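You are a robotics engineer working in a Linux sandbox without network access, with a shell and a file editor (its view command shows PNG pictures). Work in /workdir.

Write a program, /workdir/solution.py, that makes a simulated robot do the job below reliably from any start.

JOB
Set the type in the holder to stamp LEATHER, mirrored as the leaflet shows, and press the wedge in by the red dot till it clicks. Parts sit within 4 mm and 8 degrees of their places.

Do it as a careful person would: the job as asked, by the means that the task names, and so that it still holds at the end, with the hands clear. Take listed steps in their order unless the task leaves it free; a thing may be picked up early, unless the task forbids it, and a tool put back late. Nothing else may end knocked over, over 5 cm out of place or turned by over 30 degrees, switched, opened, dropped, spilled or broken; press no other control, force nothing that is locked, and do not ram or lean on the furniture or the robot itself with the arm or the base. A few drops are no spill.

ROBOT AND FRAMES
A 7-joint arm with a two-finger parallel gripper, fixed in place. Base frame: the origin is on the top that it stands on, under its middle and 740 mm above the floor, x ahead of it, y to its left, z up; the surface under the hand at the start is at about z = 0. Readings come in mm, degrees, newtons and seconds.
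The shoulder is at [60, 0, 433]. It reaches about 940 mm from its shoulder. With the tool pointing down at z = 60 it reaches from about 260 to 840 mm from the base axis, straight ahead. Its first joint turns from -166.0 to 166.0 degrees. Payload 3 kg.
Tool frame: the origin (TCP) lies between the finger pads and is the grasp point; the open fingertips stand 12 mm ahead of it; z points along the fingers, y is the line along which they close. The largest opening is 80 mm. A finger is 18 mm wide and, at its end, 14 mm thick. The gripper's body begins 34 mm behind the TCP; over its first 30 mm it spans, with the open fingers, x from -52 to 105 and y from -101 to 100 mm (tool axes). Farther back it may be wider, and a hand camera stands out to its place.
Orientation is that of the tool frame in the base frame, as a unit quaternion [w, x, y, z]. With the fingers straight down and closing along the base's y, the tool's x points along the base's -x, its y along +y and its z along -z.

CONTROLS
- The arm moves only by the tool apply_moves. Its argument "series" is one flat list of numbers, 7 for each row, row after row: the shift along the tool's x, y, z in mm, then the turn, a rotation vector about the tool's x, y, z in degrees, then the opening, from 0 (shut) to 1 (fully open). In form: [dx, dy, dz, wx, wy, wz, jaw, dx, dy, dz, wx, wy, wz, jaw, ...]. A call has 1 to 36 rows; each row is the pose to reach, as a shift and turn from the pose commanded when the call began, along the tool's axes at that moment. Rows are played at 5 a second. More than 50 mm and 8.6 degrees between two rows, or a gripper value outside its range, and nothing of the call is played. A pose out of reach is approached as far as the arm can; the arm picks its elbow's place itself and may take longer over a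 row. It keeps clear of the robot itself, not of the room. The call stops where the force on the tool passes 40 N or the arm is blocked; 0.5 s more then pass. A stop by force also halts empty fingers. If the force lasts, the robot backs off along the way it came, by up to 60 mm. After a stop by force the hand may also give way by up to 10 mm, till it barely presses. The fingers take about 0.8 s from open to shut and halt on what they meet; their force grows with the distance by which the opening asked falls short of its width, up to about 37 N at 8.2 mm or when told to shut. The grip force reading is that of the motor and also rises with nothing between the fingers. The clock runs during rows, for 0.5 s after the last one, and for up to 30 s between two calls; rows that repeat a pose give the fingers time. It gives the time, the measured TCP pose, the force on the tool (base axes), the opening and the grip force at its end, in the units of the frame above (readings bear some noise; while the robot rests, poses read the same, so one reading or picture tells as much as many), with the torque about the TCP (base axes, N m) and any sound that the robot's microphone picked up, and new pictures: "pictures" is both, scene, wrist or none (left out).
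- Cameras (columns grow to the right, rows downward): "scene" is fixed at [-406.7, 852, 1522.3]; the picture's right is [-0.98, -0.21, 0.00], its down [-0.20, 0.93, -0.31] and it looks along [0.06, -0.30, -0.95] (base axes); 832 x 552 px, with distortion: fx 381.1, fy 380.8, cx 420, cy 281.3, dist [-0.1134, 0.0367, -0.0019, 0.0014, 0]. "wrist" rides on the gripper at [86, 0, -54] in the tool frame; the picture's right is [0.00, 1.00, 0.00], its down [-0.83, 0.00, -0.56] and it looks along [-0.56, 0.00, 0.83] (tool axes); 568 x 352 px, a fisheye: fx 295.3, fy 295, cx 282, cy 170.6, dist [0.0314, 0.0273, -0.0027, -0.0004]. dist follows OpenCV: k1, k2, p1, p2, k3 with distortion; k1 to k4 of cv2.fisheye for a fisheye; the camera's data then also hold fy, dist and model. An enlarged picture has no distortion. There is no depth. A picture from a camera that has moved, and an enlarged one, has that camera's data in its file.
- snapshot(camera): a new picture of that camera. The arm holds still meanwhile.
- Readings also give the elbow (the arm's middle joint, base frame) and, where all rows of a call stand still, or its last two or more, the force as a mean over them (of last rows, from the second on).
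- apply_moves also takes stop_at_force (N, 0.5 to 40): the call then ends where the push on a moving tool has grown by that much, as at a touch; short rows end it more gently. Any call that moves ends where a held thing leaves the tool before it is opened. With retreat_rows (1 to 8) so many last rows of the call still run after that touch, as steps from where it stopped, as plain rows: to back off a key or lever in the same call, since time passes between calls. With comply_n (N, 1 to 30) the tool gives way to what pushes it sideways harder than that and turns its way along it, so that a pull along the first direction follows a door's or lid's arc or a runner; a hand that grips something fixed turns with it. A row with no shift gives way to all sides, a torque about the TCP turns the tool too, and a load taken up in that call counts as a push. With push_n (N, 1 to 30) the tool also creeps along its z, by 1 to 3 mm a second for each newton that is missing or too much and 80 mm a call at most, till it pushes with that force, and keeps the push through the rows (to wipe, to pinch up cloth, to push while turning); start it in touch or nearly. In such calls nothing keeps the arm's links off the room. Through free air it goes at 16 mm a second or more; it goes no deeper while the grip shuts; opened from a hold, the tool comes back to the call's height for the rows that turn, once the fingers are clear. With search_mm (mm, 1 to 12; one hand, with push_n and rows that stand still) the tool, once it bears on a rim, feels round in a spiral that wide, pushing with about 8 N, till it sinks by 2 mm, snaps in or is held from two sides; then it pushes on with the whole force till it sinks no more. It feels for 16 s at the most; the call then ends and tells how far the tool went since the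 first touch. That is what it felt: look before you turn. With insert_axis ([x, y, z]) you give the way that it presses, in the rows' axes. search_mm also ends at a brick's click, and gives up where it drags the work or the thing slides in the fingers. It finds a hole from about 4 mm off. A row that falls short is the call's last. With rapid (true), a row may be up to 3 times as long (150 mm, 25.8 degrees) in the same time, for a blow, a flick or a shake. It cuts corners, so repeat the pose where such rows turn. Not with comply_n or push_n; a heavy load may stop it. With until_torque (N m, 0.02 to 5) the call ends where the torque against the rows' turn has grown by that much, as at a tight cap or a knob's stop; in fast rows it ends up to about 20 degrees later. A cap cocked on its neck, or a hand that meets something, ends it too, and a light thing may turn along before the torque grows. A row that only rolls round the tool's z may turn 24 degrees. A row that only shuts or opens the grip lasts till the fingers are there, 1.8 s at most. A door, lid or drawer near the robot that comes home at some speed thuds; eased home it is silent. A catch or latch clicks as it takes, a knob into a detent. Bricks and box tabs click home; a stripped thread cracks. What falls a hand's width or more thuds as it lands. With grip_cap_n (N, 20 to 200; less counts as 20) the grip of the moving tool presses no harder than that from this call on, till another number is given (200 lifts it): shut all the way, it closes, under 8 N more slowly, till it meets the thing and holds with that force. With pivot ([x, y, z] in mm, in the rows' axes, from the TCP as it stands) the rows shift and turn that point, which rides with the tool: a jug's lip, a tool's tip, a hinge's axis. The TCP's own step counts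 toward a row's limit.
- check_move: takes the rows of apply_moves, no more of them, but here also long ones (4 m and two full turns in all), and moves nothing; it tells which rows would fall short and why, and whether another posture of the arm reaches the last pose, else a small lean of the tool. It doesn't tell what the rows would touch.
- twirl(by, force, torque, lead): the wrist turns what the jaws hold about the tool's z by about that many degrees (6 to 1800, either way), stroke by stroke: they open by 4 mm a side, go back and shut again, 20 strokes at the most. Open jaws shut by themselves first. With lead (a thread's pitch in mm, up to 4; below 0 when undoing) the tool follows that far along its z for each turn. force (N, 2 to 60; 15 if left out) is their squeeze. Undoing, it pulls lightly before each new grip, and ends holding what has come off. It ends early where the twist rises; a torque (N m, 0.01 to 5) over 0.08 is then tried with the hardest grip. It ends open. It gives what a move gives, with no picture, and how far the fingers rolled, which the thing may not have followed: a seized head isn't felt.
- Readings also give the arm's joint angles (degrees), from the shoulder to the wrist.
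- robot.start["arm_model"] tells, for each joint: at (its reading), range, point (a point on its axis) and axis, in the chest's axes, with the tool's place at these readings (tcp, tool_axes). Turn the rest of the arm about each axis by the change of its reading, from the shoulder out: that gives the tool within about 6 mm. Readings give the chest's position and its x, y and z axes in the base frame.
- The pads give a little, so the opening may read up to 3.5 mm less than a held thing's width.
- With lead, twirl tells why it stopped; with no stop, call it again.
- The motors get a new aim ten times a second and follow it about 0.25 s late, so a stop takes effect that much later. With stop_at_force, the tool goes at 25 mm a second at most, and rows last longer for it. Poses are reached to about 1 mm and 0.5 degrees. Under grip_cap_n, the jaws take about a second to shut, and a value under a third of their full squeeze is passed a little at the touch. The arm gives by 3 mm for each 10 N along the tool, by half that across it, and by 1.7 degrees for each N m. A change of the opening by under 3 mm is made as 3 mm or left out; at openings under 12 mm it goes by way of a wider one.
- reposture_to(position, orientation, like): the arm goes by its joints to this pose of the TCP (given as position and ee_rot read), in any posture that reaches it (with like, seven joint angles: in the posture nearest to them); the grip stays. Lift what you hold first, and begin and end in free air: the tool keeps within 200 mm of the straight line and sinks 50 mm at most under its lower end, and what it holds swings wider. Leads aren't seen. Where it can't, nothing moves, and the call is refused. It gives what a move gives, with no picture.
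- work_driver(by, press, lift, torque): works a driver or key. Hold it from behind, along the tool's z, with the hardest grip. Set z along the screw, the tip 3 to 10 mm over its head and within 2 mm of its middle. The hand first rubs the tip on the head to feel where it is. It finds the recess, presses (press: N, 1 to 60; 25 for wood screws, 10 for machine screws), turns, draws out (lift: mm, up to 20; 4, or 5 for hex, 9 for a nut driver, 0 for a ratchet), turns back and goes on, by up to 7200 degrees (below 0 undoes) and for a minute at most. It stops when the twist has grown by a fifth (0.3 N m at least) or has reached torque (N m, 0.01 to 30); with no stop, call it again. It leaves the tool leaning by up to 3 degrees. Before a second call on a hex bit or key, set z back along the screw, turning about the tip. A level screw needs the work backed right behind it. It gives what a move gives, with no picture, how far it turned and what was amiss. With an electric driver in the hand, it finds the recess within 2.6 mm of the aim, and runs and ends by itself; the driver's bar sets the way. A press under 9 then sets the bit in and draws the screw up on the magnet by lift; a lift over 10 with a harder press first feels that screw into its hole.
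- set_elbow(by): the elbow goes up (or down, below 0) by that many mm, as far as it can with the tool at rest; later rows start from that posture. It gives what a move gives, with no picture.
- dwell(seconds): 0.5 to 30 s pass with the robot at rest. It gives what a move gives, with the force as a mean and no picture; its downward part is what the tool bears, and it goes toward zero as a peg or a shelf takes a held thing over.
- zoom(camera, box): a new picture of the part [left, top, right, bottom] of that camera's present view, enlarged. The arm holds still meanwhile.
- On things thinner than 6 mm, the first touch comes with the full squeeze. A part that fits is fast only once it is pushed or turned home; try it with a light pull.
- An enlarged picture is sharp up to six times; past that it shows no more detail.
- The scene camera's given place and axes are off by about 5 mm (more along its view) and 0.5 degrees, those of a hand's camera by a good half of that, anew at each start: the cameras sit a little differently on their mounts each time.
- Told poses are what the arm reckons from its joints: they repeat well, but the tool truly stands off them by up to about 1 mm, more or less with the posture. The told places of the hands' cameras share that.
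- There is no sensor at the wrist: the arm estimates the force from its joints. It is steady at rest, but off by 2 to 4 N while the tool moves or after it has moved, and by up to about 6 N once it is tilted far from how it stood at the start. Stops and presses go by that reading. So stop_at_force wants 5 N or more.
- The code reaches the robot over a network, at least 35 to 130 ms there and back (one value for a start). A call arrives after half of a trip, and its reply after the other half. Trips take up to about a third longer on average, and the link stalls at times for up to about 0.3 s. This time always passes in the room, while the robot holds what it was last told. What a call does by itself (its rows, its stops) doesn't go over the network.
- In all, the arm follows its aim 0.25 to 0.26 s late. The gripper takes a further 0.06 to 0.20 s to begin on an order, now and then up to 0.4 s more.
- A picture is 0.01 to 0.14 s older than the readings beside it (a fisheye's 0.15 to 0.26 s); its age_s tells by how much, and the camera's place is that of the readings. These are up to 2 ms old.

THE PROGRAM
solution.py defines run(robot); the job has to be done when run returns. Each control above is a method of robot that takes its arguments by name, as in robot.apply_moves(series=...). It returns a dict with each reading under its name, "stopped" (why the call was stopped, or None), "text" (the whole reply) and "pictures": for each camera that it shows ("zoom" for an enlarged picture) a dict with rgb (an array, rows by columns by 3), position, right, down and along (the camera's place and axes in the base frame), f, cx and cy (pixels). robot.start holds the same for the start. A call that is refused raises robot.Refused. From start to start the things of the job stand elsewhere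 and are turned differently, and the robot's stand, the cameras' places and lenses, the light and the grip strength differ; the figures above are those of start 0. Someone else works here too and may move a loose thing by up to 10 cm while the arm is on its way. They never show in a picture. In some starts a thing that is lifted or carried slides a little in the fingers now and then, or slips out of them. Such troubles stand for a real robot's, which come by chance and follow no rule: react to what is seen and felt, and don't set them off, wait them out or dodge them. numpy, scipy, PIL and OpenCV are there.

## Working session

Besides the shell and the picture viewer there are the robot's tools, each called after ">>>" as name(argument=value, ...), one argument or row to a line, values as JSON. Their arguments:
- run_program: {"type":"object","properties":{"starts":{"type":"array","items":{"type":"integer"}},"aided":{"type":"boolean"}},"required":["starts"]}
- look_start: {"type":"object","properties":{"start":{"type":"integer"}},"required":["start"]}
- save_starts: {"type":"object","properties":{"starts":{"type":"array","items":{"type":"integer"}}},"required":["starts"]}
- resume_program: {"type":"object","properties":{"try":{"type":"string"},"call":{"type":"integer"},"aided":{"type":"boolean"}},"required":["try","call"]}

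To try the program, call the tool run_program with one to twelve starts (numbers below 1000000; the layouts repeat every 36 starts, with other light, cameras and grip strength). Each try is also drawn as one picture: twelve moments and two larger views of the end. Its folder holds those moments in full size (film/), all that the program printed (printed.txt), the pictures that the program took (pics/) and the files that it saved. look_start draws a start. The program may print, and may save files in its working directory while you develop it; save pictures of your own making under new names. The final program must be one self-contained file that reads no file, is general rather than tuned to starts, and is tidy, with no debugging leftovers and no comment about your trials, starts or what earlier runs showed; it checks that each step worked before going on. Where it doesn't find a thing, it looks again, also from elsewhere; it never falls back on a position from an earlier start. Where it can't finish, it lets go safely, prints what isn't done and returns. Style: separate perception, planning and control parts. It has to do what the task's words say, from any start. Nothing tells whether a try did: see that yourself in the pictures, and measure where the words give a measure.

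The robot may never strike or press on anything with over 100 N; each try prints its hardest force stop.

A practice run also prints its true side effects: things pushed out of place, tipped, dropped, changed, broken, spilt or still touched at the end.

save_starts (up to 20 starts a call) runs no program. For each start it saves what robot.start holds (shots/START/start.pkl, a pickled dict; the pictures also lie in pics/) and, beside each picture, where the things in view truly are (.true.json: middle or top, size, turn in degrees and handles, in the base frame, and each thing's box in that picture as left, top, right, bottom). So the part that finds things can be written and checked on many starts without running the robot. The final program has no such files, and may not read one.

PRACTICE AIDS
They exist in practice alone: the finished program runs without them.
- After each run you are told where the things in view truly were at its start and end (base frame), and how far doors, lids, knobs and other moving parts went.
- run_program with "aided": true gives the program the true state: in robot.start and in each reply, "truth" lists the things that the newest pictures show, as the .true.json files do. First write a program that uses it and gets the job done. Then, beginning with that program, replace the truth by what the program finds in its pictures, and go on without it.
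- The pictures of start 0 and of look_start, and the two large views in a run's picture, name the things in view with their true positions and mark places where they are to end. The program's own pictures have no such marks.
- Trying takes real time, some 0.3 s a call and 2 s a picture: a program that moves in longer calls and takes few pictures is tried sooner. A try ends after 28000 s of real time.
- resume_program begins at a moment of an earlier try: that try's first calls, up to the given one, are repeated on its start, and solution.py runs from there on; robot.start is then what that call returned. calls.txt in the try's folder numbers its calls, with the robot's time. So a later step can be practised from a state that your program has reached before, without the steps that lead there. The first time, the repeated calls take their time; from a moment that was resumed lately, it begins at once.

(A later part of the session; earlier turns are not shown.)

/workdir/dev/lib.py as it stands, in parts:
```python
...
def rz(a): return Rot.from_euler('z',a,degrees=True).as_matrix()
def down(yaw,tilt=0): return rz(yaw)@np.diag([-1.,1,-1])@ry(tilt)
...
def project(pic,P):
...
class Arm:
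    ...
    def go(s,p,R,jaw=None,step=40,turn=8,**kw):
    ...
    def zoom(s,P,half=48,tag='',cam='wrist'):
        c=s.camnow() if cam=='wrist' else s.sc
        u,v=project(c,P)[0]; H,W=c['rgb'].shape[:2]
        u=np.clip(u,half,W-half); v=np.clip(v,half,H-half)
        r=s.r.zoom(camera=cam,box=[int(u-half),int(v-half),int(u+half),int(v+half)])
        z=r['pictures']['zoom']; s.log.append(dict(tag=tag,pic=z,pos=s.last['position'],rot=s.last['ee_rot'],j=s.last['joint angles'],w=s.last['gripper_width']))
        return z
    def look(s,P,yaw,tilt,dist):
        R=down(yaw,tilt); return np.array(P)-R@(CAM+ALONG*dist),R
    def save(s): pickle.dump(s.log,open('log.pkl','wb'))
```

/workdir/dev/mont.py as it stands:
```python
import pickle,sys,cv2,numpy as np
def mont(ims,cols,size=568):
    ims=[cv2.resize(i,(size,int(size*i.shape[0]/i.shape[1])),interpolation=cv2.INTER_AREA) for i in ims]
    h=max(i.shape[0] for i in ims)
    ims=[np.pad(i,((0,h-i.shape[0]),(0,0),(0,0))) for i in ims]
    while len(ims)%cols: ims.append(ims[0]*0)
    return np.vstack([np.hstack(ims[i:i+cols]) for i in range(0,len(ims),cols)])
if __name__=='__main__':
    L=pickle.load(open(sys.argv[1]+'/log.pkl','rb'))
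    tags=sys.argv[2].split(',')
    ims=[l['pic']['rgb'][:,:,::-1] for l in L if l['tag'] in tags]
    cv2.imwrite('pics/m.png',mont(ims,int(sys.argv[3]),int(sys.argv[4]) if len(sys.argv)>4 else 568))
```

View /workdir/pics/m1.png

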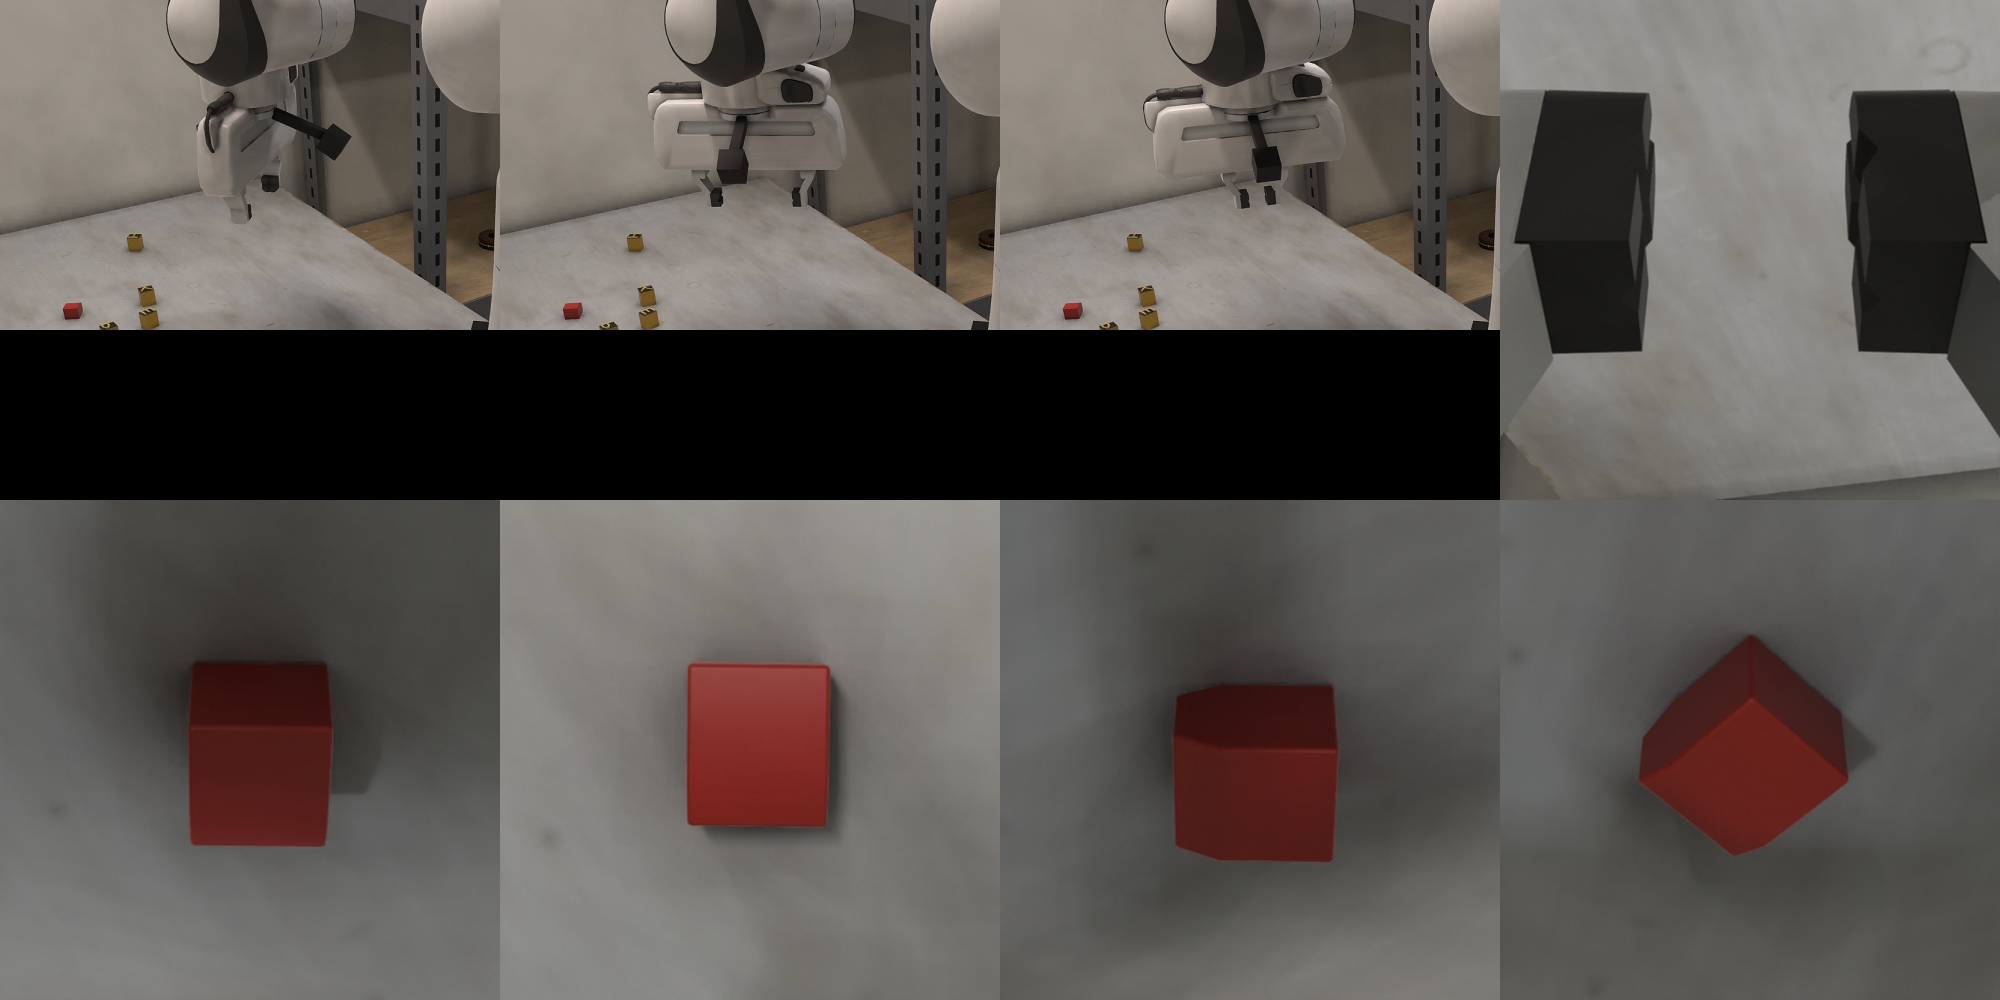

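View /workdir/pics/m.png

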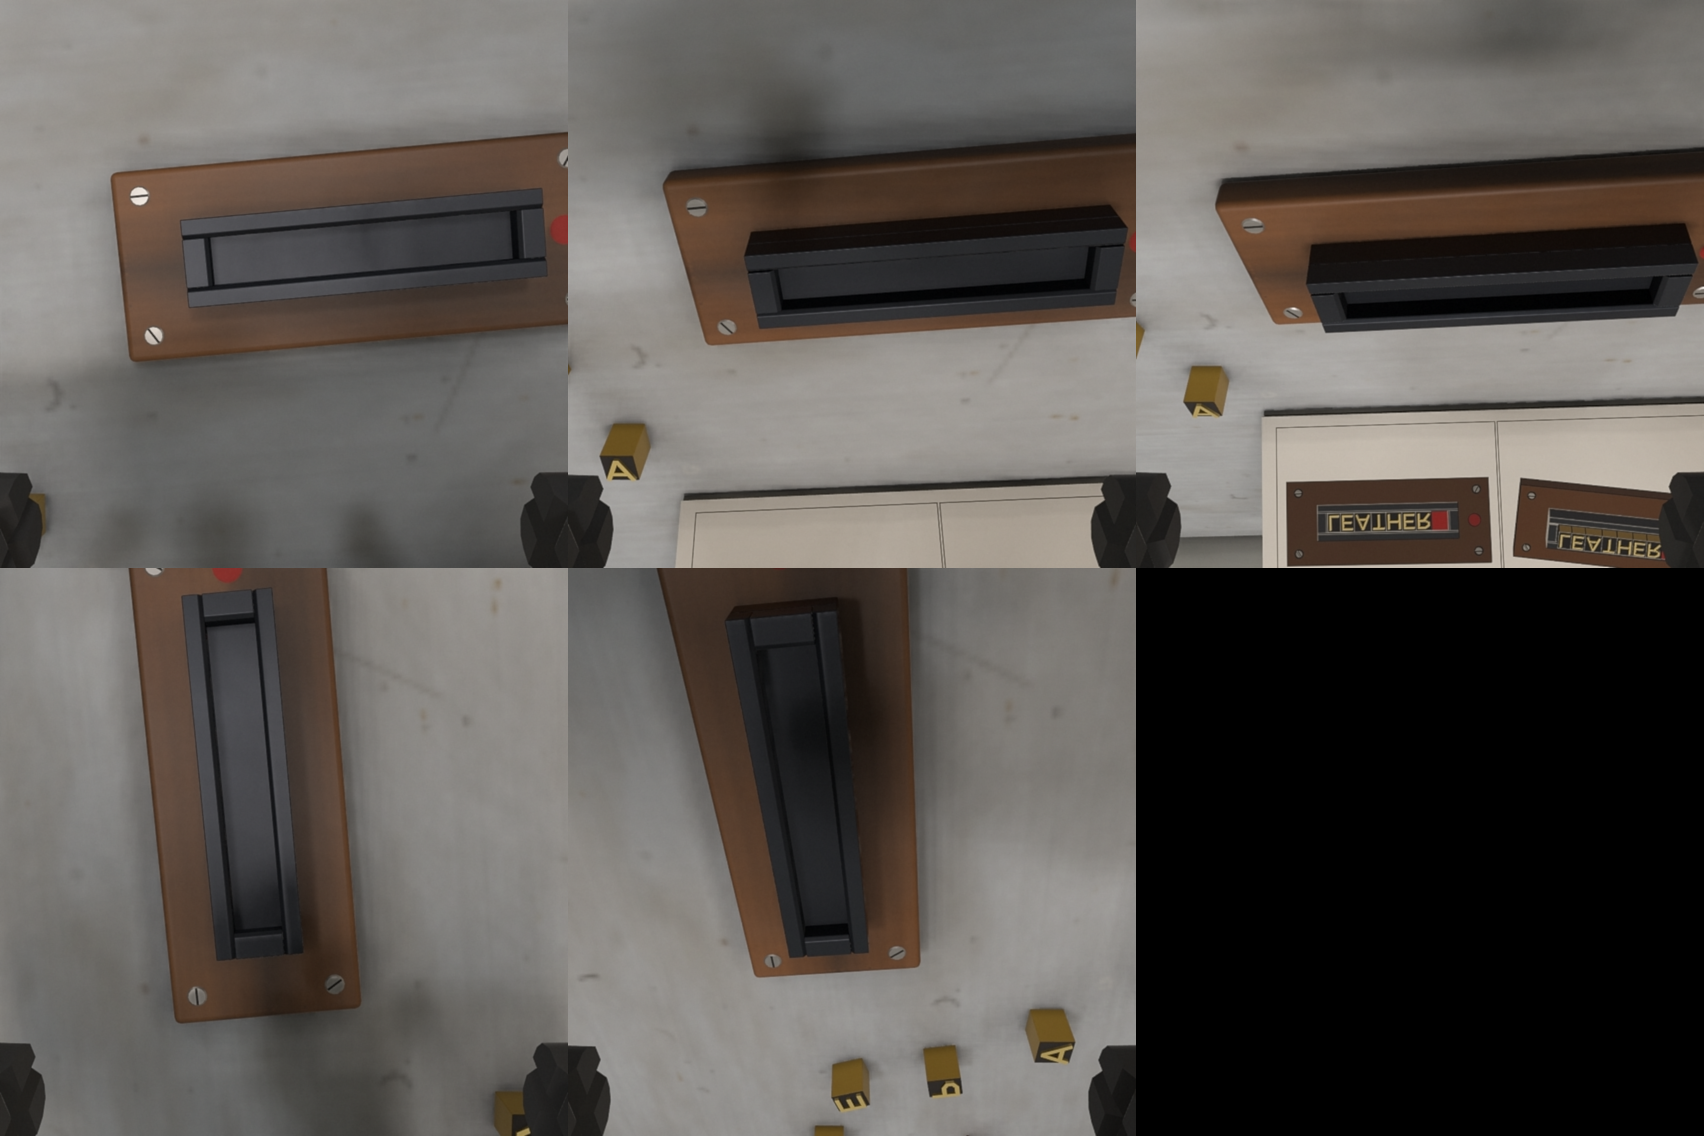

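```bash
cd /workdir; cat >> dev/lib.py <<'E'
def backproject(pic,uv,z):
    uv=np.atleast_2d(uv).astype(float)
    d=(uv[:,:1]-pic['cx'])/pic['f']*pic['right']+(uv[:,1:]-pic['cy'])/pic.get('fy',pic['f'])*pic['down']+pic['along']
    return pic['position']+d*((z-pic['position'][2])/d[:,2:])
E
python3 - <<'E'
import sys; sys.path.insert(0,'dev')
from lib import *
L=[l for l in pickle.load(open('runs/006_start1/log.pkl','rb')) if l['tag']=='holder']
for z in (10,14):
    print(backproject(L[0]['pic'],[[139,196],[153,336],[563,230]],z))
    print(backproject(L[1]['pic'],[[696-568,207],[726-568,327]],z))
    print(backproject(L[3]['pic'],[[197,996-568],[335,985-568]],z))
E
cat > dev/e2.py <<'E'
def run(robot):
    a=Arm(robot)
    H=np.array([467,-86,15.]); ax=rz(-46)[:,0]
    a.go([400,-200,200],down(0))
    for yaw,tilt,d in((44,30,230),(44,0,230),(0,15,230),(-46,30,230),(-46,0,230),(-90,0,230),(-136,0,260),(-46,10,300),(90,0,230),(134,0,230)):
        r=a.go(*a.look(H,yaw,tilt,d)); print(r['position'],a.p,r['joint angles'])
        a.zoom(H,150,'holder')
        a.zoom(H+ax*70,56,'end'); a.zoom(H-ax*70,56,'end')
    a.go([400,-100,200],down(44)); a.go([400,-100,200],down(-30))
    for n,P in dict(l=[371,31],e=[391,93],t=[290,-21],r=[290,119],f=[247,68],a=[623,-127],p=[601,-184],e2=[570,-225],k=[601,-283],h=[697,-440]).items():
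        P=np.array([*P,23.]); yaw=np.degrees(np.arctan2(P[1],P[0]-60))
        r=a.go(*a.look(P,yaw,30,200)); print(n,r['position'],a.p,r['joint angles'])
        a.zoom(P,48,'type')
    a.save()
E
cat dev/lib.py dev/e2.py > solution.py
```

```text
[[ 481.35989463 -174.53275784   10.        ]
 [ 523.52655928 -132.68218577   10.        ]
 [ 377.96942807  -29.04178893   10.        ]]
[[ 485.03703652 -172.82959566   10.        ]
 [ 527.53968848 -130.44306192   10.        ]]
[[ 480.60895662 -177.27440169   10.        ]
 [ 522.99719741 -135.55830314   10.        ]]
[[ 480.96305768 -173.65458309   14.        ]
 [ 522.4949212  -132.43405351   14.        ]
 [ 379.12909043  -30.35391857   14.        ]]
[[ 482.72839455 -173.31094356   14.        ]
 [ 524.46107093 -131.69228181   14.        ]]
[[ 480.26165162 -175.96007109   14.        ]
 [ 522.0100699  -134.87364951   14.        ]]
```

```bash
cd /workdir; sed -i 's/H=np.array(\[467,-86,15.\]); ax=rz(-46)/H=np.array([443,-94,15.]); ax=rz(-45)/; s/(-136,0,260),(-46,10,300),(90,0,230),(134,0,230)/(-130,0,260),(-46,10,300),(40,10,300),(90,0,230),(130,0,230)/' dev/e2.py; cat dev/lib.py dev/e2.py > solution.py
```

```text
(no output)
```

>>> run_program(
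  starts=[1],
  aided=true,
)

```text
start 1: the program ran to its end; ended at 45 s after 67 calls; force stops 0; side effects: none; picture: runs/007_start1/film.png
truly, at the start (base frame, mm): letter l type middle [371.0, 31.0, 12.0], turned 150.0 degrees; letter e type middle [391.0, 93.0, 12.0], turned -172.0 degrees; letter a type middle [623.0, -127.0, 12.0], turned 130.0 degrees; letter t type middle [290.0, -21.0, 12.0], turned -12.0 degrees; letter h type middle [697.0, -440.0, 12.0], turned -80.0 degrees; letter e type middle [570.0, -225.0, 12.0], turned -31.0 degrees; letter r type middle [290.0, 119.0, 12.0], turned -13.0 degrees; locking wedge middle [680.0, -236.0, 8.0], turned -73.0 degrees; letter k type middle [601.0, -283.0, 12.0], turned -51.0 degrees; letter p type middle [601.0, -184.0, 12.0], turned -40.0 degrees
truly, at the end (base frame, mm): letter l type middle [371.0, 31.0, 12.0], turned 150.0 degrees; letter e type middle [391.0, 93.0, 12.0], turned -172.0 degrees; letter a type middle [623.0, -127.0, 12.0], turned 130.0 degrees; letter t type middle [290.0, -21.0, 12.0], turned -12.0 degrees; letter h type middle [697.0, -440.0, 12.0], turned -80.0 degrees; letter e type middle [570.0, -225.0, 12.0], turned -31.0 degrees; letter r type middle [290.0, 119.0, 12.0], turned -13.0 degrees; locking wedge middle [680.0, -236.0, 8.0], turned -73.0 degrees; letter k type middle [601.0, -283.0, 12.0], turned -51.0 degrees; letter p type middle [601.0, -184.0, 12.0], turned -40.0 degrees
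[465.4, -72.1, 154.8] [465.35529689 -72.41174074 154.65784326] [-18.2, 21.2, 14.1, 137.0, -36.3, 50.2, -18.0]
[411.9, -123.9, 151.1] [ 412.12953247 -123.81126397  151.486     ] [-42.0, 12.8, 17.0, 158.7, -23.1, 9.7, -46.6]
[436.4, -93.5, 158.3] [436.87246935 -94.         157.94257165] [-30.4, 14.6, 15.7, 147.5, -14.2, 33.7, -1.7]
[464.5, -116.2, 154.8] [ 464.58825926 -116.35529689  154.65784326] [-33.8, 23.9, 13.0, 132.1, 8.9, 52.2, 18.5]
[413.6, -62.9, 152.2] [413.18873603 -63.12953247 151.486     ] [-16.6, 10.5, 4.6, 162.0, -7.4, 7.2, 41.4]
[443.2, -50.8, 151.2] [443.    -51.085 151.486] [-3.5, 13.0, -3.1, 157.1, 4.0, 10.0, 79.8]
[480.9, -48.3, 176.4] [481.39370393 -48.24416541 176.332     ] [7.3, 11.8, -12.2, 151.2, 8.6, 17.5, 117.3]
[409.8, -60.3, 221.0] [410.25774155 -60.09439883 220.77091345] [-4.3, -3.5, -6.8, 159.0, 9.7, 32.9, 26.2]
[406.8, -124.2, 220.6] [ 406.89300668 -124.29736478  220.77091345] [-7.3, -2.3, -11.3, 158.1, -18.1, 30.6, -42.4]
[443.2, -136.8, 151.9] [ 443.    -136.915  151.486] [-20.6, 14.7, 0.7, 153.6, -1.0, 11.7, -109.0]
[470.6, -127.3, 151.3] [ 470.58523027 -126.87479728  151.486     ] [-27.6, 17.1, 8.3, 149.2, -11.2, 14.1, -138.8]
l [403.5, 34.7, 133.0] [404.05293921  34.29466597 132.73307608] [-7.0, 20.4, 11.5, 143.7, -6.0, 46.4, 4.4]
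e [422.1, 101.7, 133.1] [422.97848261 101.98489088 132.73307608] [-0.5, 23.8, 15.0, 137.8, -8.9, 49.6, 6.7]
t [322.5, -23.8, 133.3] [323.07914127 -24.02026942 132.73307608] [-13.0, 12.7, 6.9, 158.6, -2.7, 38.6, 2.2]
r [318.8, 135.0, 133.2] [319.5018867  134.26401964 132.73307608] [4.7, 16.3, 20.3, 153.3, -9.7, 41.8, 7.5]
f [277.6, 79.0, 132.8] [278.21687095  79.35158943 132.73307608] [-0.1, 10.7, 17.7, 163.9, -6.9, 35.9, 5.0]
a [655.4, -134.5, 132.8] [ 655.40256196 -134.30928129  132.73307608] [-15.0, 52.9, 3.1, 80.2, -2.4, 77.2, 1.4]
p [632.4, -194.7, 132.9] [ 632.44763812 -194.69568468  132.73307608] [-19.6, 51.6, 1.0, 82.5, -0.7, 75.8, 0.5]
e2 [600.4, -238.3, 133.1] [ 600.39058396 -238.40761057  132.73307608] [-23.2, 49.1, -0.7, 87.3, 0.5, 73.6, -0.4]
k [629.4, -298.4, 133.0] [ 630.43294749 -298.39653261  132.73307608] [-26.5, 59.7, -1.9, 67.3, 1.7, 83.2, -1.1]
h [655.9, -343.6, 132.5] [ 724.33060599 -458.87828357  132.73307608] [-29.5, 83.7, -1.6, 22.8, 1.2, 103.5, -0.6]
```

```bash
cd /workdir; python3 dev/mont.py runs/007_start1 type 5 380; cp pics/m.png pics/m1.png;  python3 dev/mont.py runs/007_start1 end 6 330
```

```text
(no output)
```

View /workdir/pics/m1.png

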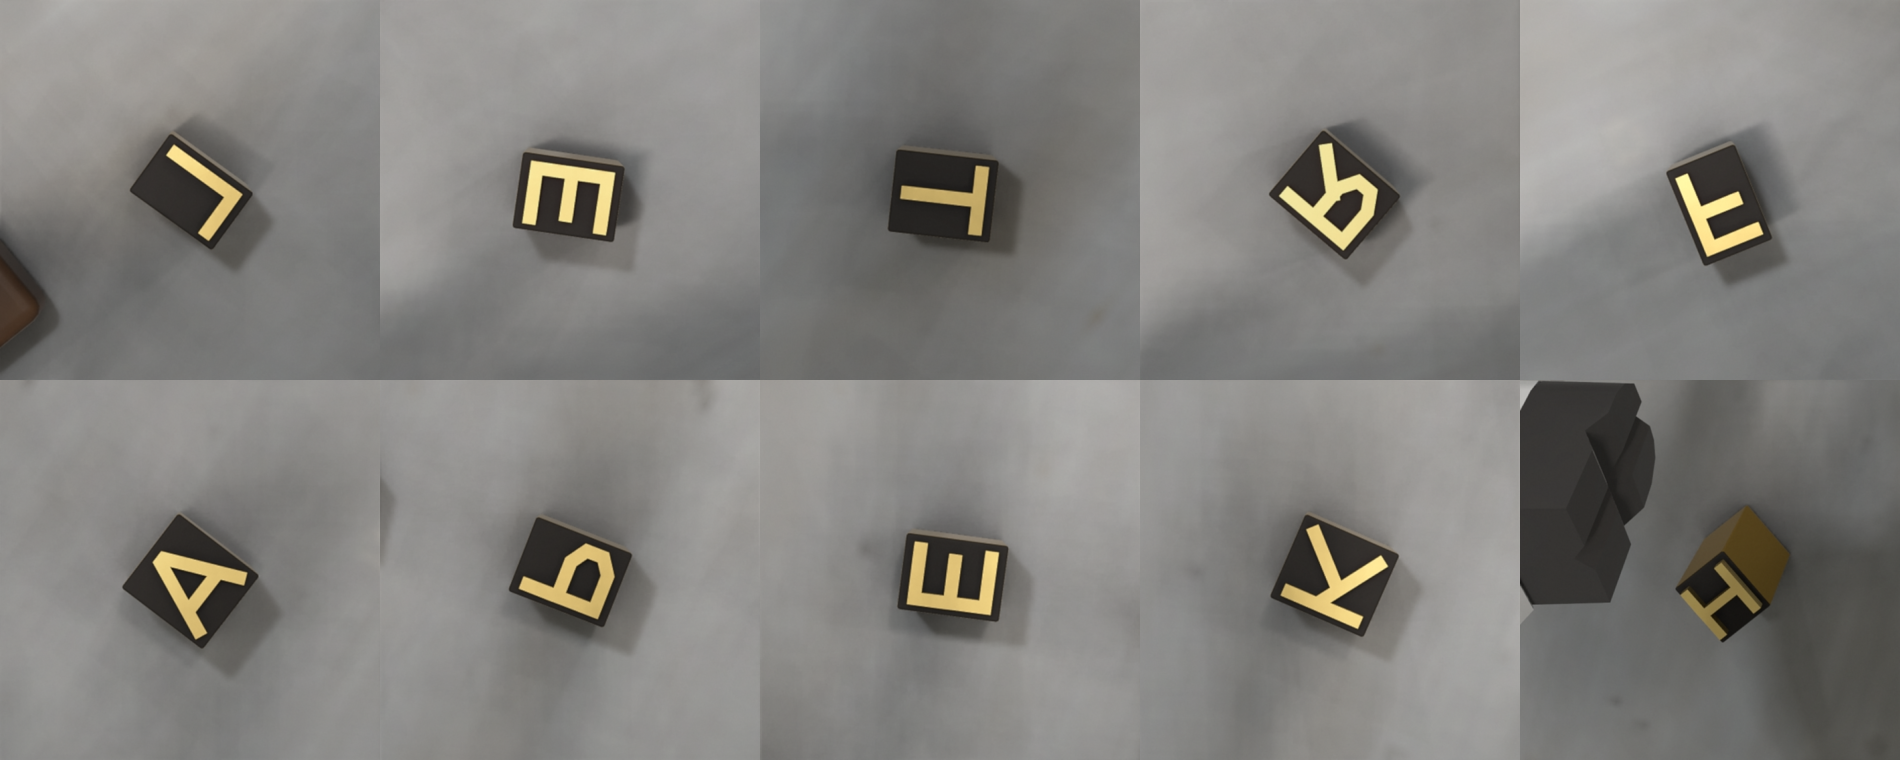

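View /workdir/pics/m.png

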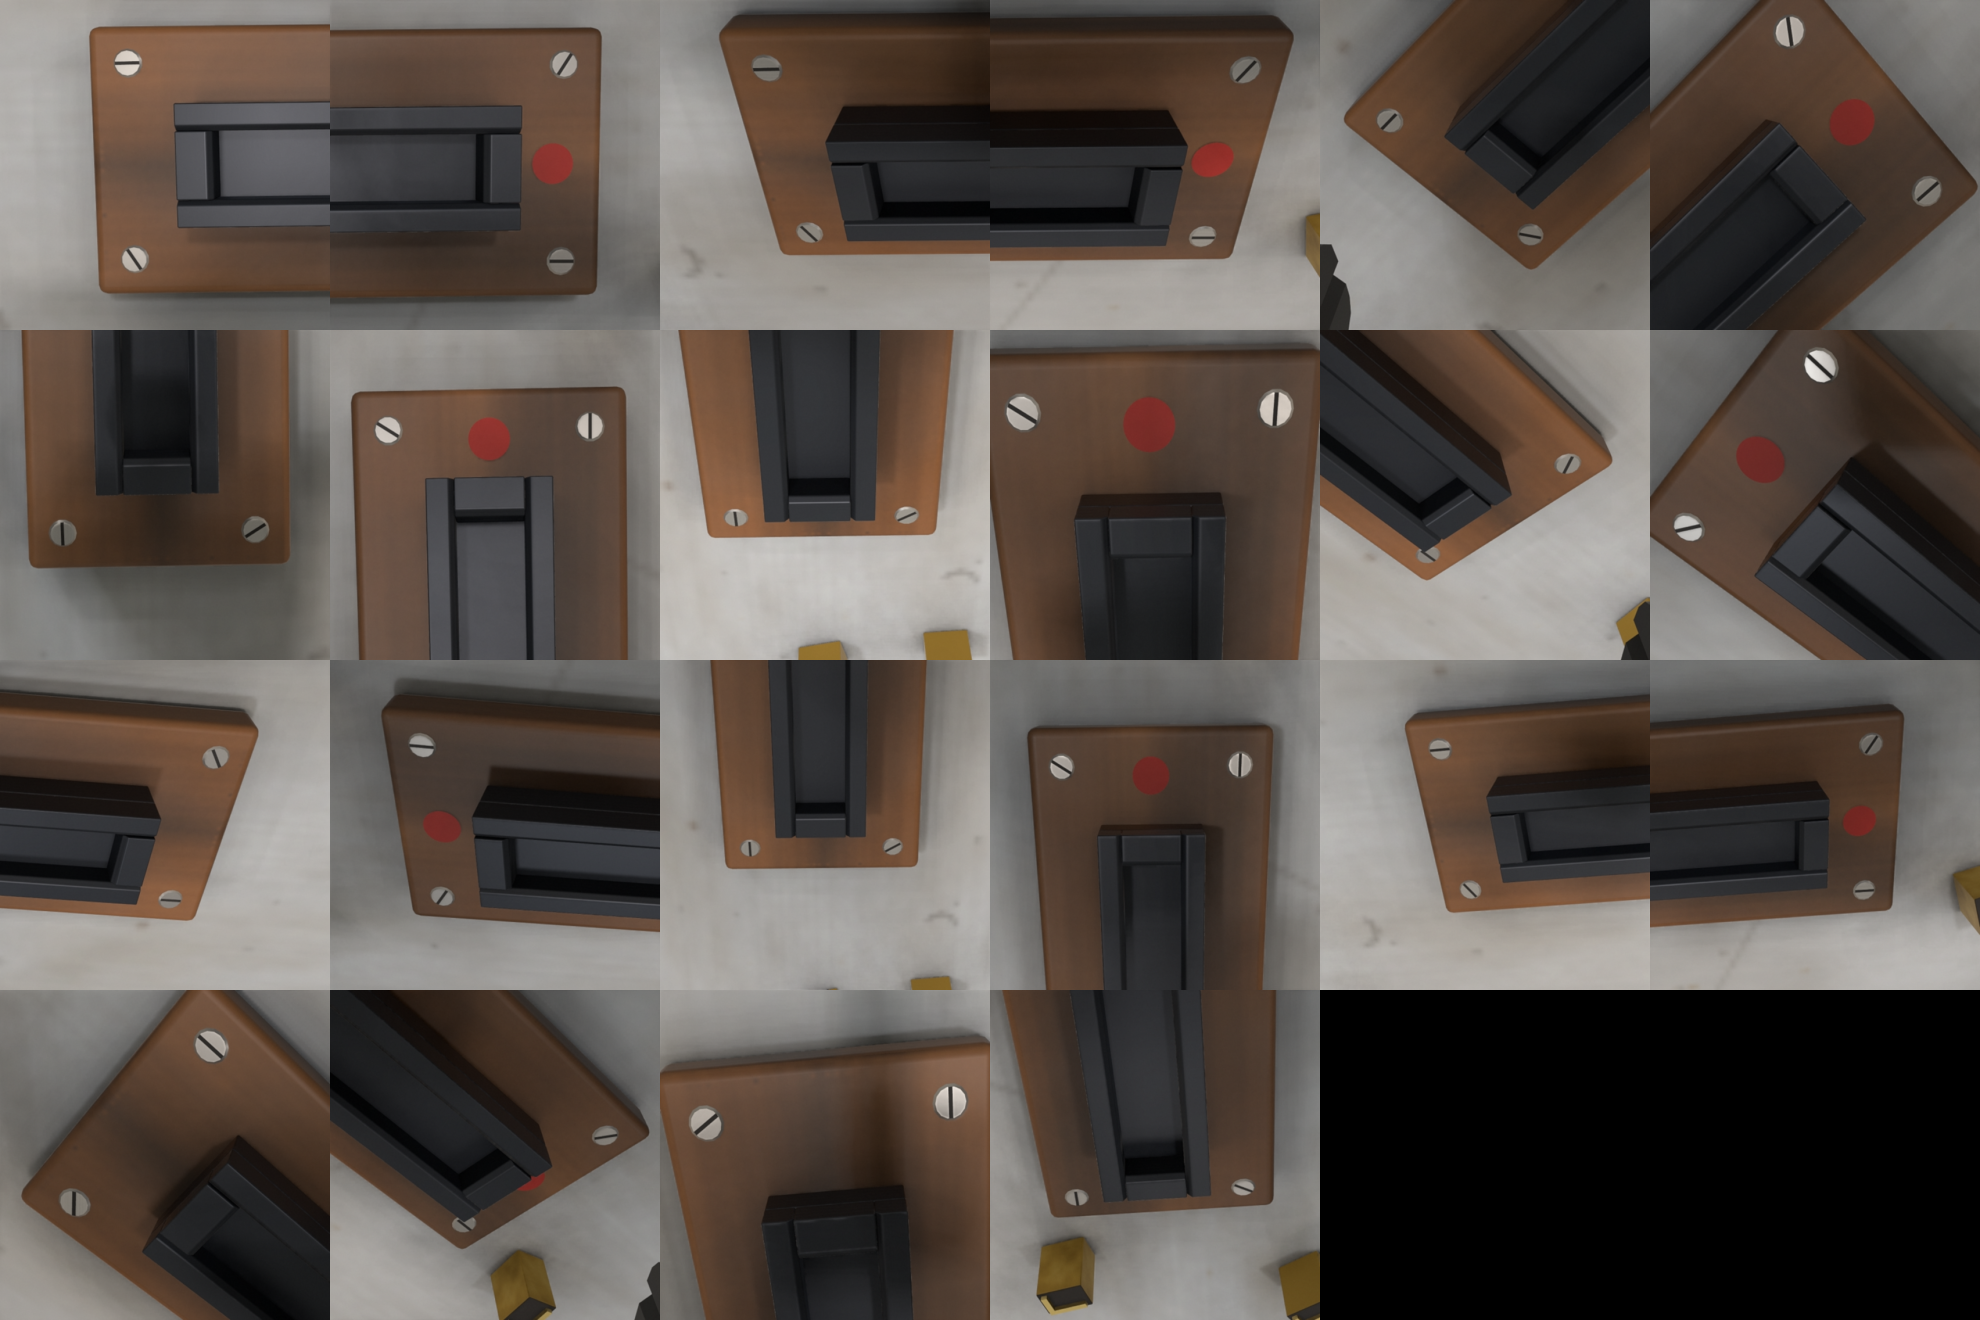

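```bash
cd /workdir; cat > dev/ba1.py <<'E'
import sys; sys.path.insert(0,'dev')
from lib import *
from mont import mont
from scipy.optimize import least_squares
from scipy import ndimage as ndi
L=pickle.load(open('runs/007_start1/log.pkl','rb'))
def rect(pic,c,yaw,z,hx,hy,res):
    xs=np.arange(-hx,hx+res/2,res); ys=np.arange(hy,-hy-res/2,-res)
    X,Y=np.meshgrid(xs,ys); P=np.c_[X.ravel(),Y.ravel(),0*X.ravel()]@rz(yaw).T+[c[0],c[1],z]
    uv=project(pic,P).astype(np.float32).reshape(*X.shape,2)
    return cv2.remap(pic['rgb'],uv[...,0],uv[...,1],cv2.INTER_CUBIC),P.reshape(*X.shape,3)
H=np.array([443,-94,13.]); yaw=-45
pts=np.array([[84,29.5,0],[84,-29.5,0],[-84,29.5,0],[-84,-29.5,0],[-81,0,0]])@rz(yaw).T+H
obs=[];ims=[]
for l in L:
    if l['tag']!='end': continue
    pic=l['pic']
    for i,P in enumerate(pts):
        uv=project(pic,P)[0]
        if uv.min()<30 or uv.max()>540: continue
        im,G=rect(pic,P,0,P[2],12,12,0.1)
        f=cv2.GaussianBlur(im.astype(np.float32),(0,0),1.5)+4
        if i<4:
            s=np.log(f[...,0]/f[...,2]); m=(s<0.25)&(f.sum(2)>150)
        else:
            s=np.log(f[...,0]/f[...,1]); m=s>0.7
        m=cv2.morphologyEx(m.astype(np.uint8),cv2.MORPH_CLOSE,np.ones((15,15)))
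        lab,n=ndi.label(m)
        for k in range(1,n+1):
            mk=lab==k; a=mk.sum()*0.01
            if mk[0].any() or mk[-1].any() or mk[:,0].any() or mk[:,-1].any() or a<25: continue
            c=G[mk].mean(0); obs.append((i,l,project(pic,c)[0],a)); im=im.copy(); im[mk^ndi.binary_erosion(mk)]=(0,255,0)
        ims.append(im[...,::-1])
cv2.imwrite('pics/m.png',mont(ims,12,150))
print([(o[0],round(o[3])) for o in obs])
def fix(pic,x):
    A=np.c_[pic['right'],pic['down'],pic['along']]
    B=A@Rot.from_rotvec(x[3:6],degrees=True).as_matrix()
    return dict(pic,position=pic['position']+A@x[:3],right=B[:,0],down=B[:,1],along=B[:,2],f=pic['f']*(1+x[6]/100))
def res(x):
    P=x[7:].reshape(-1,3)
    r=[(project(fix(l['pic'],x),P[i])[0]-uv)*np.linalg.norm(P[i]-l['pic']['position'])/l['pic']['f'] for i,l,uv,a in obs]
    return np.r_[np.ravel(r),x[6]*W]
for W in (0.01,100):
    s=least_squares(res,np.r_[np.zeros(7),pts.ravel()],loss='soft_l1',f_scale=0.3)
    print(s.x[:7].round(2),np.std(s.fun)); P=s.x[7:].reshape(-1,3); print(P.round(2))
    cov=np.linalg.inv(s.jac.T@s.jac)*np.var(s.fun); print(np.sqrt(np.diag(cov)).round(2)[:10])
    c=P[:4].mean(0); d=P[:2].mean(0)-P[2:4].mean(0); yw=np.degrees(np.arctan2(d[1],d[0])); print(c,yw,((P-c)@rz(yw)).round(2))
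print(s.fun[:-1].reshape(-1,2).round(2).T)
pickle.dump((s.x[:7],c,yw),open('dev/cal1.pkl','wb'))
E
python3 dev/ba1.py
```

```text
[(0, 52), (1, 51), (2, 57), (0, 51), (1, 51), (2, 55), (0, 52), (1, 52), (3, 54), (0, 53), (1, 52), (0, 52), (1, 51), (0, 52), (0, 52), (1, 51), (0, 51), (1, 50), (3, 55), (0, 51), (1, 51), (2, 56), (3, 53), (0, 53), (1, 52), (0, 53), (1, 53)]
[-0.81 -1.69 -4.13  0.03  0.31 -0.65  2.05] 0.38509417223100484
[[ 522.14 -132.57   11.78]
 [ 481.08 -174.51   11.78]
 [ 395.34   -8.79   12.3 ]
 [ 354.75  -50.27   11.44]
 [ 385.72  -36.72   13.  ]]Traceback (most recent call last):
  File "/workdir/dev/ba1.py", line 47, in <module>
    cov=np.linalg.inv(s.jac.T@s.jac)*np.var(s.fun); print(np.sqrt(np.diag(cov)).round(2)[:10])
        ~~~~~~~~~~~~~^^^^^^^^^^^^^^^
    ainv = _umath_linalg.inv(a, signature=signature)
    raise LinAlgError("Singular matrix")
numpy.linalg.LinAlgError: Singular matrix
```

View /workdir/pics/m.png

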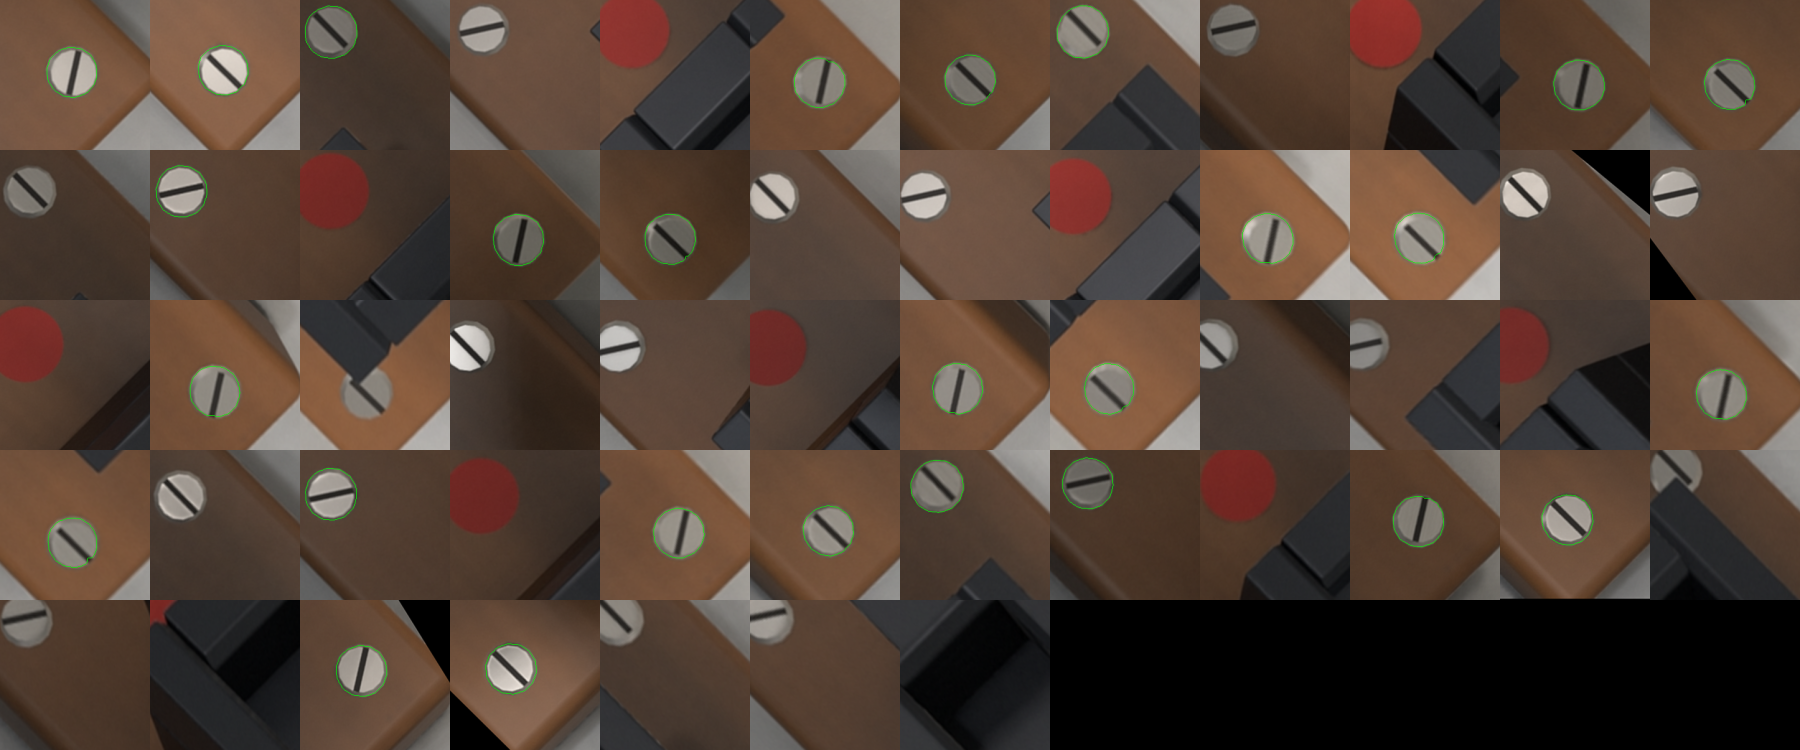

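```bash
cd /workdir; sed -i 's/H=np.array(\[443,-94,13.\]); yaw=-45/H=np.array([438.3,-91.5,12.]); yaw=-44.4/; s/\[\[84,29.5,0\],\[84,-29.5,0\],\[-84,29.5,0\],\[-84,-29.5,0\],\[-81,0,0\]\]/[[88.5,29.3,0],[88.5,-29.3,0],[-88.5,29.3,0],[-88.5,-29.3,0],[-85.5,0,0]]/' dev/ba1.py; python3 dev/ba1.py
```

```text
[(0, 52), (1, 51), (2, 57), (3, 53), (4, 113), (0, 52), (1, 52), (2, 56), (3, 54), (4, 117), (0, 53), (1, 52), (2, 57), (3, 54), (4, 114), (0, 53), (1, 53), (2, 56), (3, 54), (4, 113), (0, 52), (1, 52), (2, 58), (3, 56), (4, 114), (0, 52), (3, 57), (4, 112), (0, 52), (1, 51), (2, 61), (3, 56), (4, 112), (0, 51), (1, 50), (2, 59), (3, 55), (4, 112), (0, 52), (1, 52), (2, 57), (3, 54), (4, 114), (0, 54), (1, 53), (3, 55), (4, 33), (0, 54), (1, 53), (2, 59), (3, 57)]
[ 0.02 -0.35  2.4   0.28  0.13 -0.11  0.43] 0.46986790639537523
[[ 520.61 -132.72   12.57]
 [ 479.69 -173.66   12.58]
 [ 396.47   -9.08   12.87]
 [ 355.76  -49.99   13.07]
 [ 378.15  -31.7    13.61]]
[0.88 0.7  2.85 0.15 0.21 0.49 1.36 1.5  1.03 0.68]
[438.13520692 -91.36343941  12.77116579] -44.91256289494059 [[ 87.61  28.94  -0.2 ]
 [ 87.53 -28.94  -0.19]
 [-87.6   28.86   0.1 ]
 [-87.55 -28.86   0.29]
 [-84.61  -0.1    0.84]]
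[ 0.02 -0.31  2.36  0.29  0.13 -0.1   0.  ] 0.4725223369694988
[[ 520.95 -132.9    12.59]
 [ 479.84 -174.     12.63]
 [ 396.28   -8.74   12.93]
 [ 355.4   -49.8    13.1 ]
 [ 377.89  -31.44   13.62]]
[0.88 0.7  2.84 0.14 0.21 0.49 0.   1.08 0.85 0.68]
[438.11576574 -91.36160653  12.8132759 ] -44.91414984331743 [[ 87.99  29.06  -0.22]
 [ 87.89 -29.06  -0.19]
 [-87.96  28.97   0.12]
 [-87.92 -28.97   0.29]
 [-84.96  -0.09   0.81]]
[[-0.84 -0.71 -0.24 -0.3  -0.2   0.15  0.1   0.34  0.12  0.36 -0.03  0.08
   0.16  0.42  0.27  0.1   0.06  0.46  0.59  0.4  -0.02 -0.12  0.01  0.17
  -0.02 -0.37 -0.15 -0.22 -0.46 -0.73 -0.38 -0.59 -0.56  0.05 -0.06 -0.62
  -0.5  -0.69  1.07  1.03  0.67  0.38  0.59 -0.14 -0.28  0.24 -2.01  0.01
  -0.02  0.49  0.61]
 [-0.27 -0.38 -0.21 -0.23 -0.32  1.14  0.91  0.05  0.02  0.06 -0.43 -0.59
   0.26  0.29  0.18  0.09 -0.08  0.43  0.27  0.27  0.65  0.52  0.36  0.42
   0.37  0.05 -0.24 -0.11 -0.12  0.01 -0.32 -0.08  0.05 -0.24 -0.19 -0.01
   0.22  0.08  0.41  0.43 -0.    0.06 -0.01 -0.21 -0.29 -0.12 -1.84 -0.42
  -0.53 -0.09 -0.1 ]]
```

```bash
cd /workdir; cat > dev/ba2.py <<'E'
exec(open('dev/ba1.py').read().split('for W in')[0])
x0,c,yw=pickle.load(open('dev/cal1.pkl','rb'))
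M=np.array([[88,29,12.5],[88,-29,12.5],[-88,29,12.5],[-88,-29,12.5],[-85,0,12.5]])@rz(yw).T+[c[0],c[1],0]
ends=[l for l in L if l['tag']=='end']
fixed=[]
for k in range(0,len(ends),2):
    o=[q for q in obs if (q[1] is ends[k] or q[1] is ends[k+1]) and q[0]<4]
    def r(x): return np.r_[np.ravel([(project(fix(l['pic'],np.r_[x,0]),M[i])[0]-uv)/7/0.1 for i,l,uv,a in o]),(x[:3]-x0[:3])/2,(x[3:]-x0[3:6])/0.3]
    s=least_squares(r,x0[:6]); print(k,len(o),s.x.round(2),(s.fun[:-6]*0.1).round(2))
    fixed+= [fix(ends[k]['pic'],np.r_[s.x,0]),fix(ends[k+1]['pic'],np.r_[s.x,0])]
pickle.dump((fixed,c,yw),open('dev/fixed1.pkl','wb'))
E
python3 dev/ba2.py | tail -12
cat > dev/v1.py <<'E'
import sys; sys.path.insert(0,'dev')
from lib import *
from mont import mont
fixed,c,yw=pickle.load(open('dev/fixed1.pkl','rb'))
def plane(pic,o,ex,ey,xr,yr,res):
    xs=np.arange(*xr,res); ys=np.arange(yr[1],yr[0],-res); X,Y=np.meshgrid(xs,ys)
    P=(np.array(o)+X.reshape(-1,1)*np.array(ex)+Y.reshape(-1,1)*np.array(ey))@rz(yw).T+[c[0],c[1],0]
    uv=project(pic,P).astype(np.float32).reshape(*X.shape,2)
    im=cv2.remap(pic['rgb'],uv[...,0],uv[...,1],cv2.INTER_CUBIC)[...,::-1]
    im=(255*(im/255.)**0.55).astype(np.uint8).copy()
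    for x in range(int(np.ceil(xr[0])),int(xr[1])):
        u=int(round((x-xr[0])/res)); cv2.line(im,(u,0),(u,14 if x%5==0 else 6),(0,255,255),1)
        if x%5==0: cv2.putText(im,str(x),(u-8,28),0,0.4,(0,255,255),1); [cv2.circle(im,(u,int(round((yr[1]-y)/res))),1,(0,255,0),-1) for y in range(int(yr[0]),int(yr[1])) if y%5==0]
    for y in range(int(np.ceil(yr[0])),int(yr[1])):
        v=int(round((yr[1]-y)/res)); cv2.line(im,(0,v),(14 if y%5==0 else 6,v),(0,255,255),1)
        if y%5==0: cv2.putText(im,str(y),(16,v+4),0,0.4,(0,255,255),1)
    return im
if __name__=='__main__':
    z=float(sys.argv[1])
    ims=[plane(fixed[k],[0,0,z],[1,0,0],[0,1,0],(40,80) if k%2==0 else (-80,-40),(-22,22),0.08) for k in (0,2,6,8,1,3,7,9)]
    cv2.imwrite('pics/m.png',mont(ims,4,500))
E
python3 dev/v1.py 28
```

```text
[(0, 52), (1, 51), (2, 57), (3, 53), (4, 113), (0, 52), (1, 52), (2, 56), (3, 54), (4, 117), (0, 53), (1, 52), (2, 57), (3, 54), (4, 114), (0, 53), (1, 53), (2, 56), (3, 54), (4, 113), (0, 52), (1, 52), (2, 58), (3, 56), (4, 114), (0, 52), (3, 57), (4, 112), (0, 52), (1, 51), (2, 61), (3, 56), (4, 112), (0, 51), (1, 50), (2, 59), (3, 55), (4, 112), (0, 52), (1, 52), (2, 57), (3, 54), (4, 114), (0, 54), (1, 53), (3, 55), (4, 33), (0, 54), (1, 53), (2, 59), (3, 57)]
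0 4 [-0.55 -0.68  1.98  0.26  0.13 -0.08] [-0.03 -0.07 -0.02  0.06  0.06 -0.05 -0.01  0.06]
2 4 [ 0.66 -0.5   2.32  0.16  0.02 -0.46] [-0.04  0.02  0.04  0.02 -0.03  0.01  0.02 -0.04]
4 4 [ 0.45 -0.32  2.87  0.33  0.05  0.07] [ 0.01 -0.01 -0.02  0.    0.01 -0.03  0.01  0.04]
6 4 [ 0.39 -0.3   2.92  0.25  0.11  0.03] [-0.   -0.02 -0.01  0.02 -0.   -0.    0.02  0.  ]
8 4 [ 0.01 -1.16  2.47  0.02  0.14 -0.04] [-0.04  0.02  0.03  0.   -0.03 -0.02  0.03  0.  ]
10 2 [-0.07 -0.6   2.56  0.27  0.1   0.09] [-0.    0.01  0.   -0.01]
12 4 [ 0.08 -0.93  2.55  0.21  0.03  0.02] [ 0.   -0.   -0.01  0.01  0.01 -0.03 -0.    0.03]
14 4 [-0.51 -0.59  2.76  0.26  0.19 -0.25] [ 0.02  0.01  0.   -0.01 -0.02  0.01  0.01 -0.01]
16 4 [ 0.18 -0.67  3.21  0.2   0.23 -0.28] [-0.    0.01  0.02  0.    0.01  0.03 -0.02 -0.04]
18 3 [-0.89 -0.77  2.38  0.28  0.33 -0.18] [ 0.04 -0.   -0.04 -0.01  0.    0.01]
20 4 [-0.19 -1.4   2.54  0.16  0.24 -0.24] [ 0.03  0.01 -0.03 -0.02 -0.03 -0.    0.03  0.01]
```

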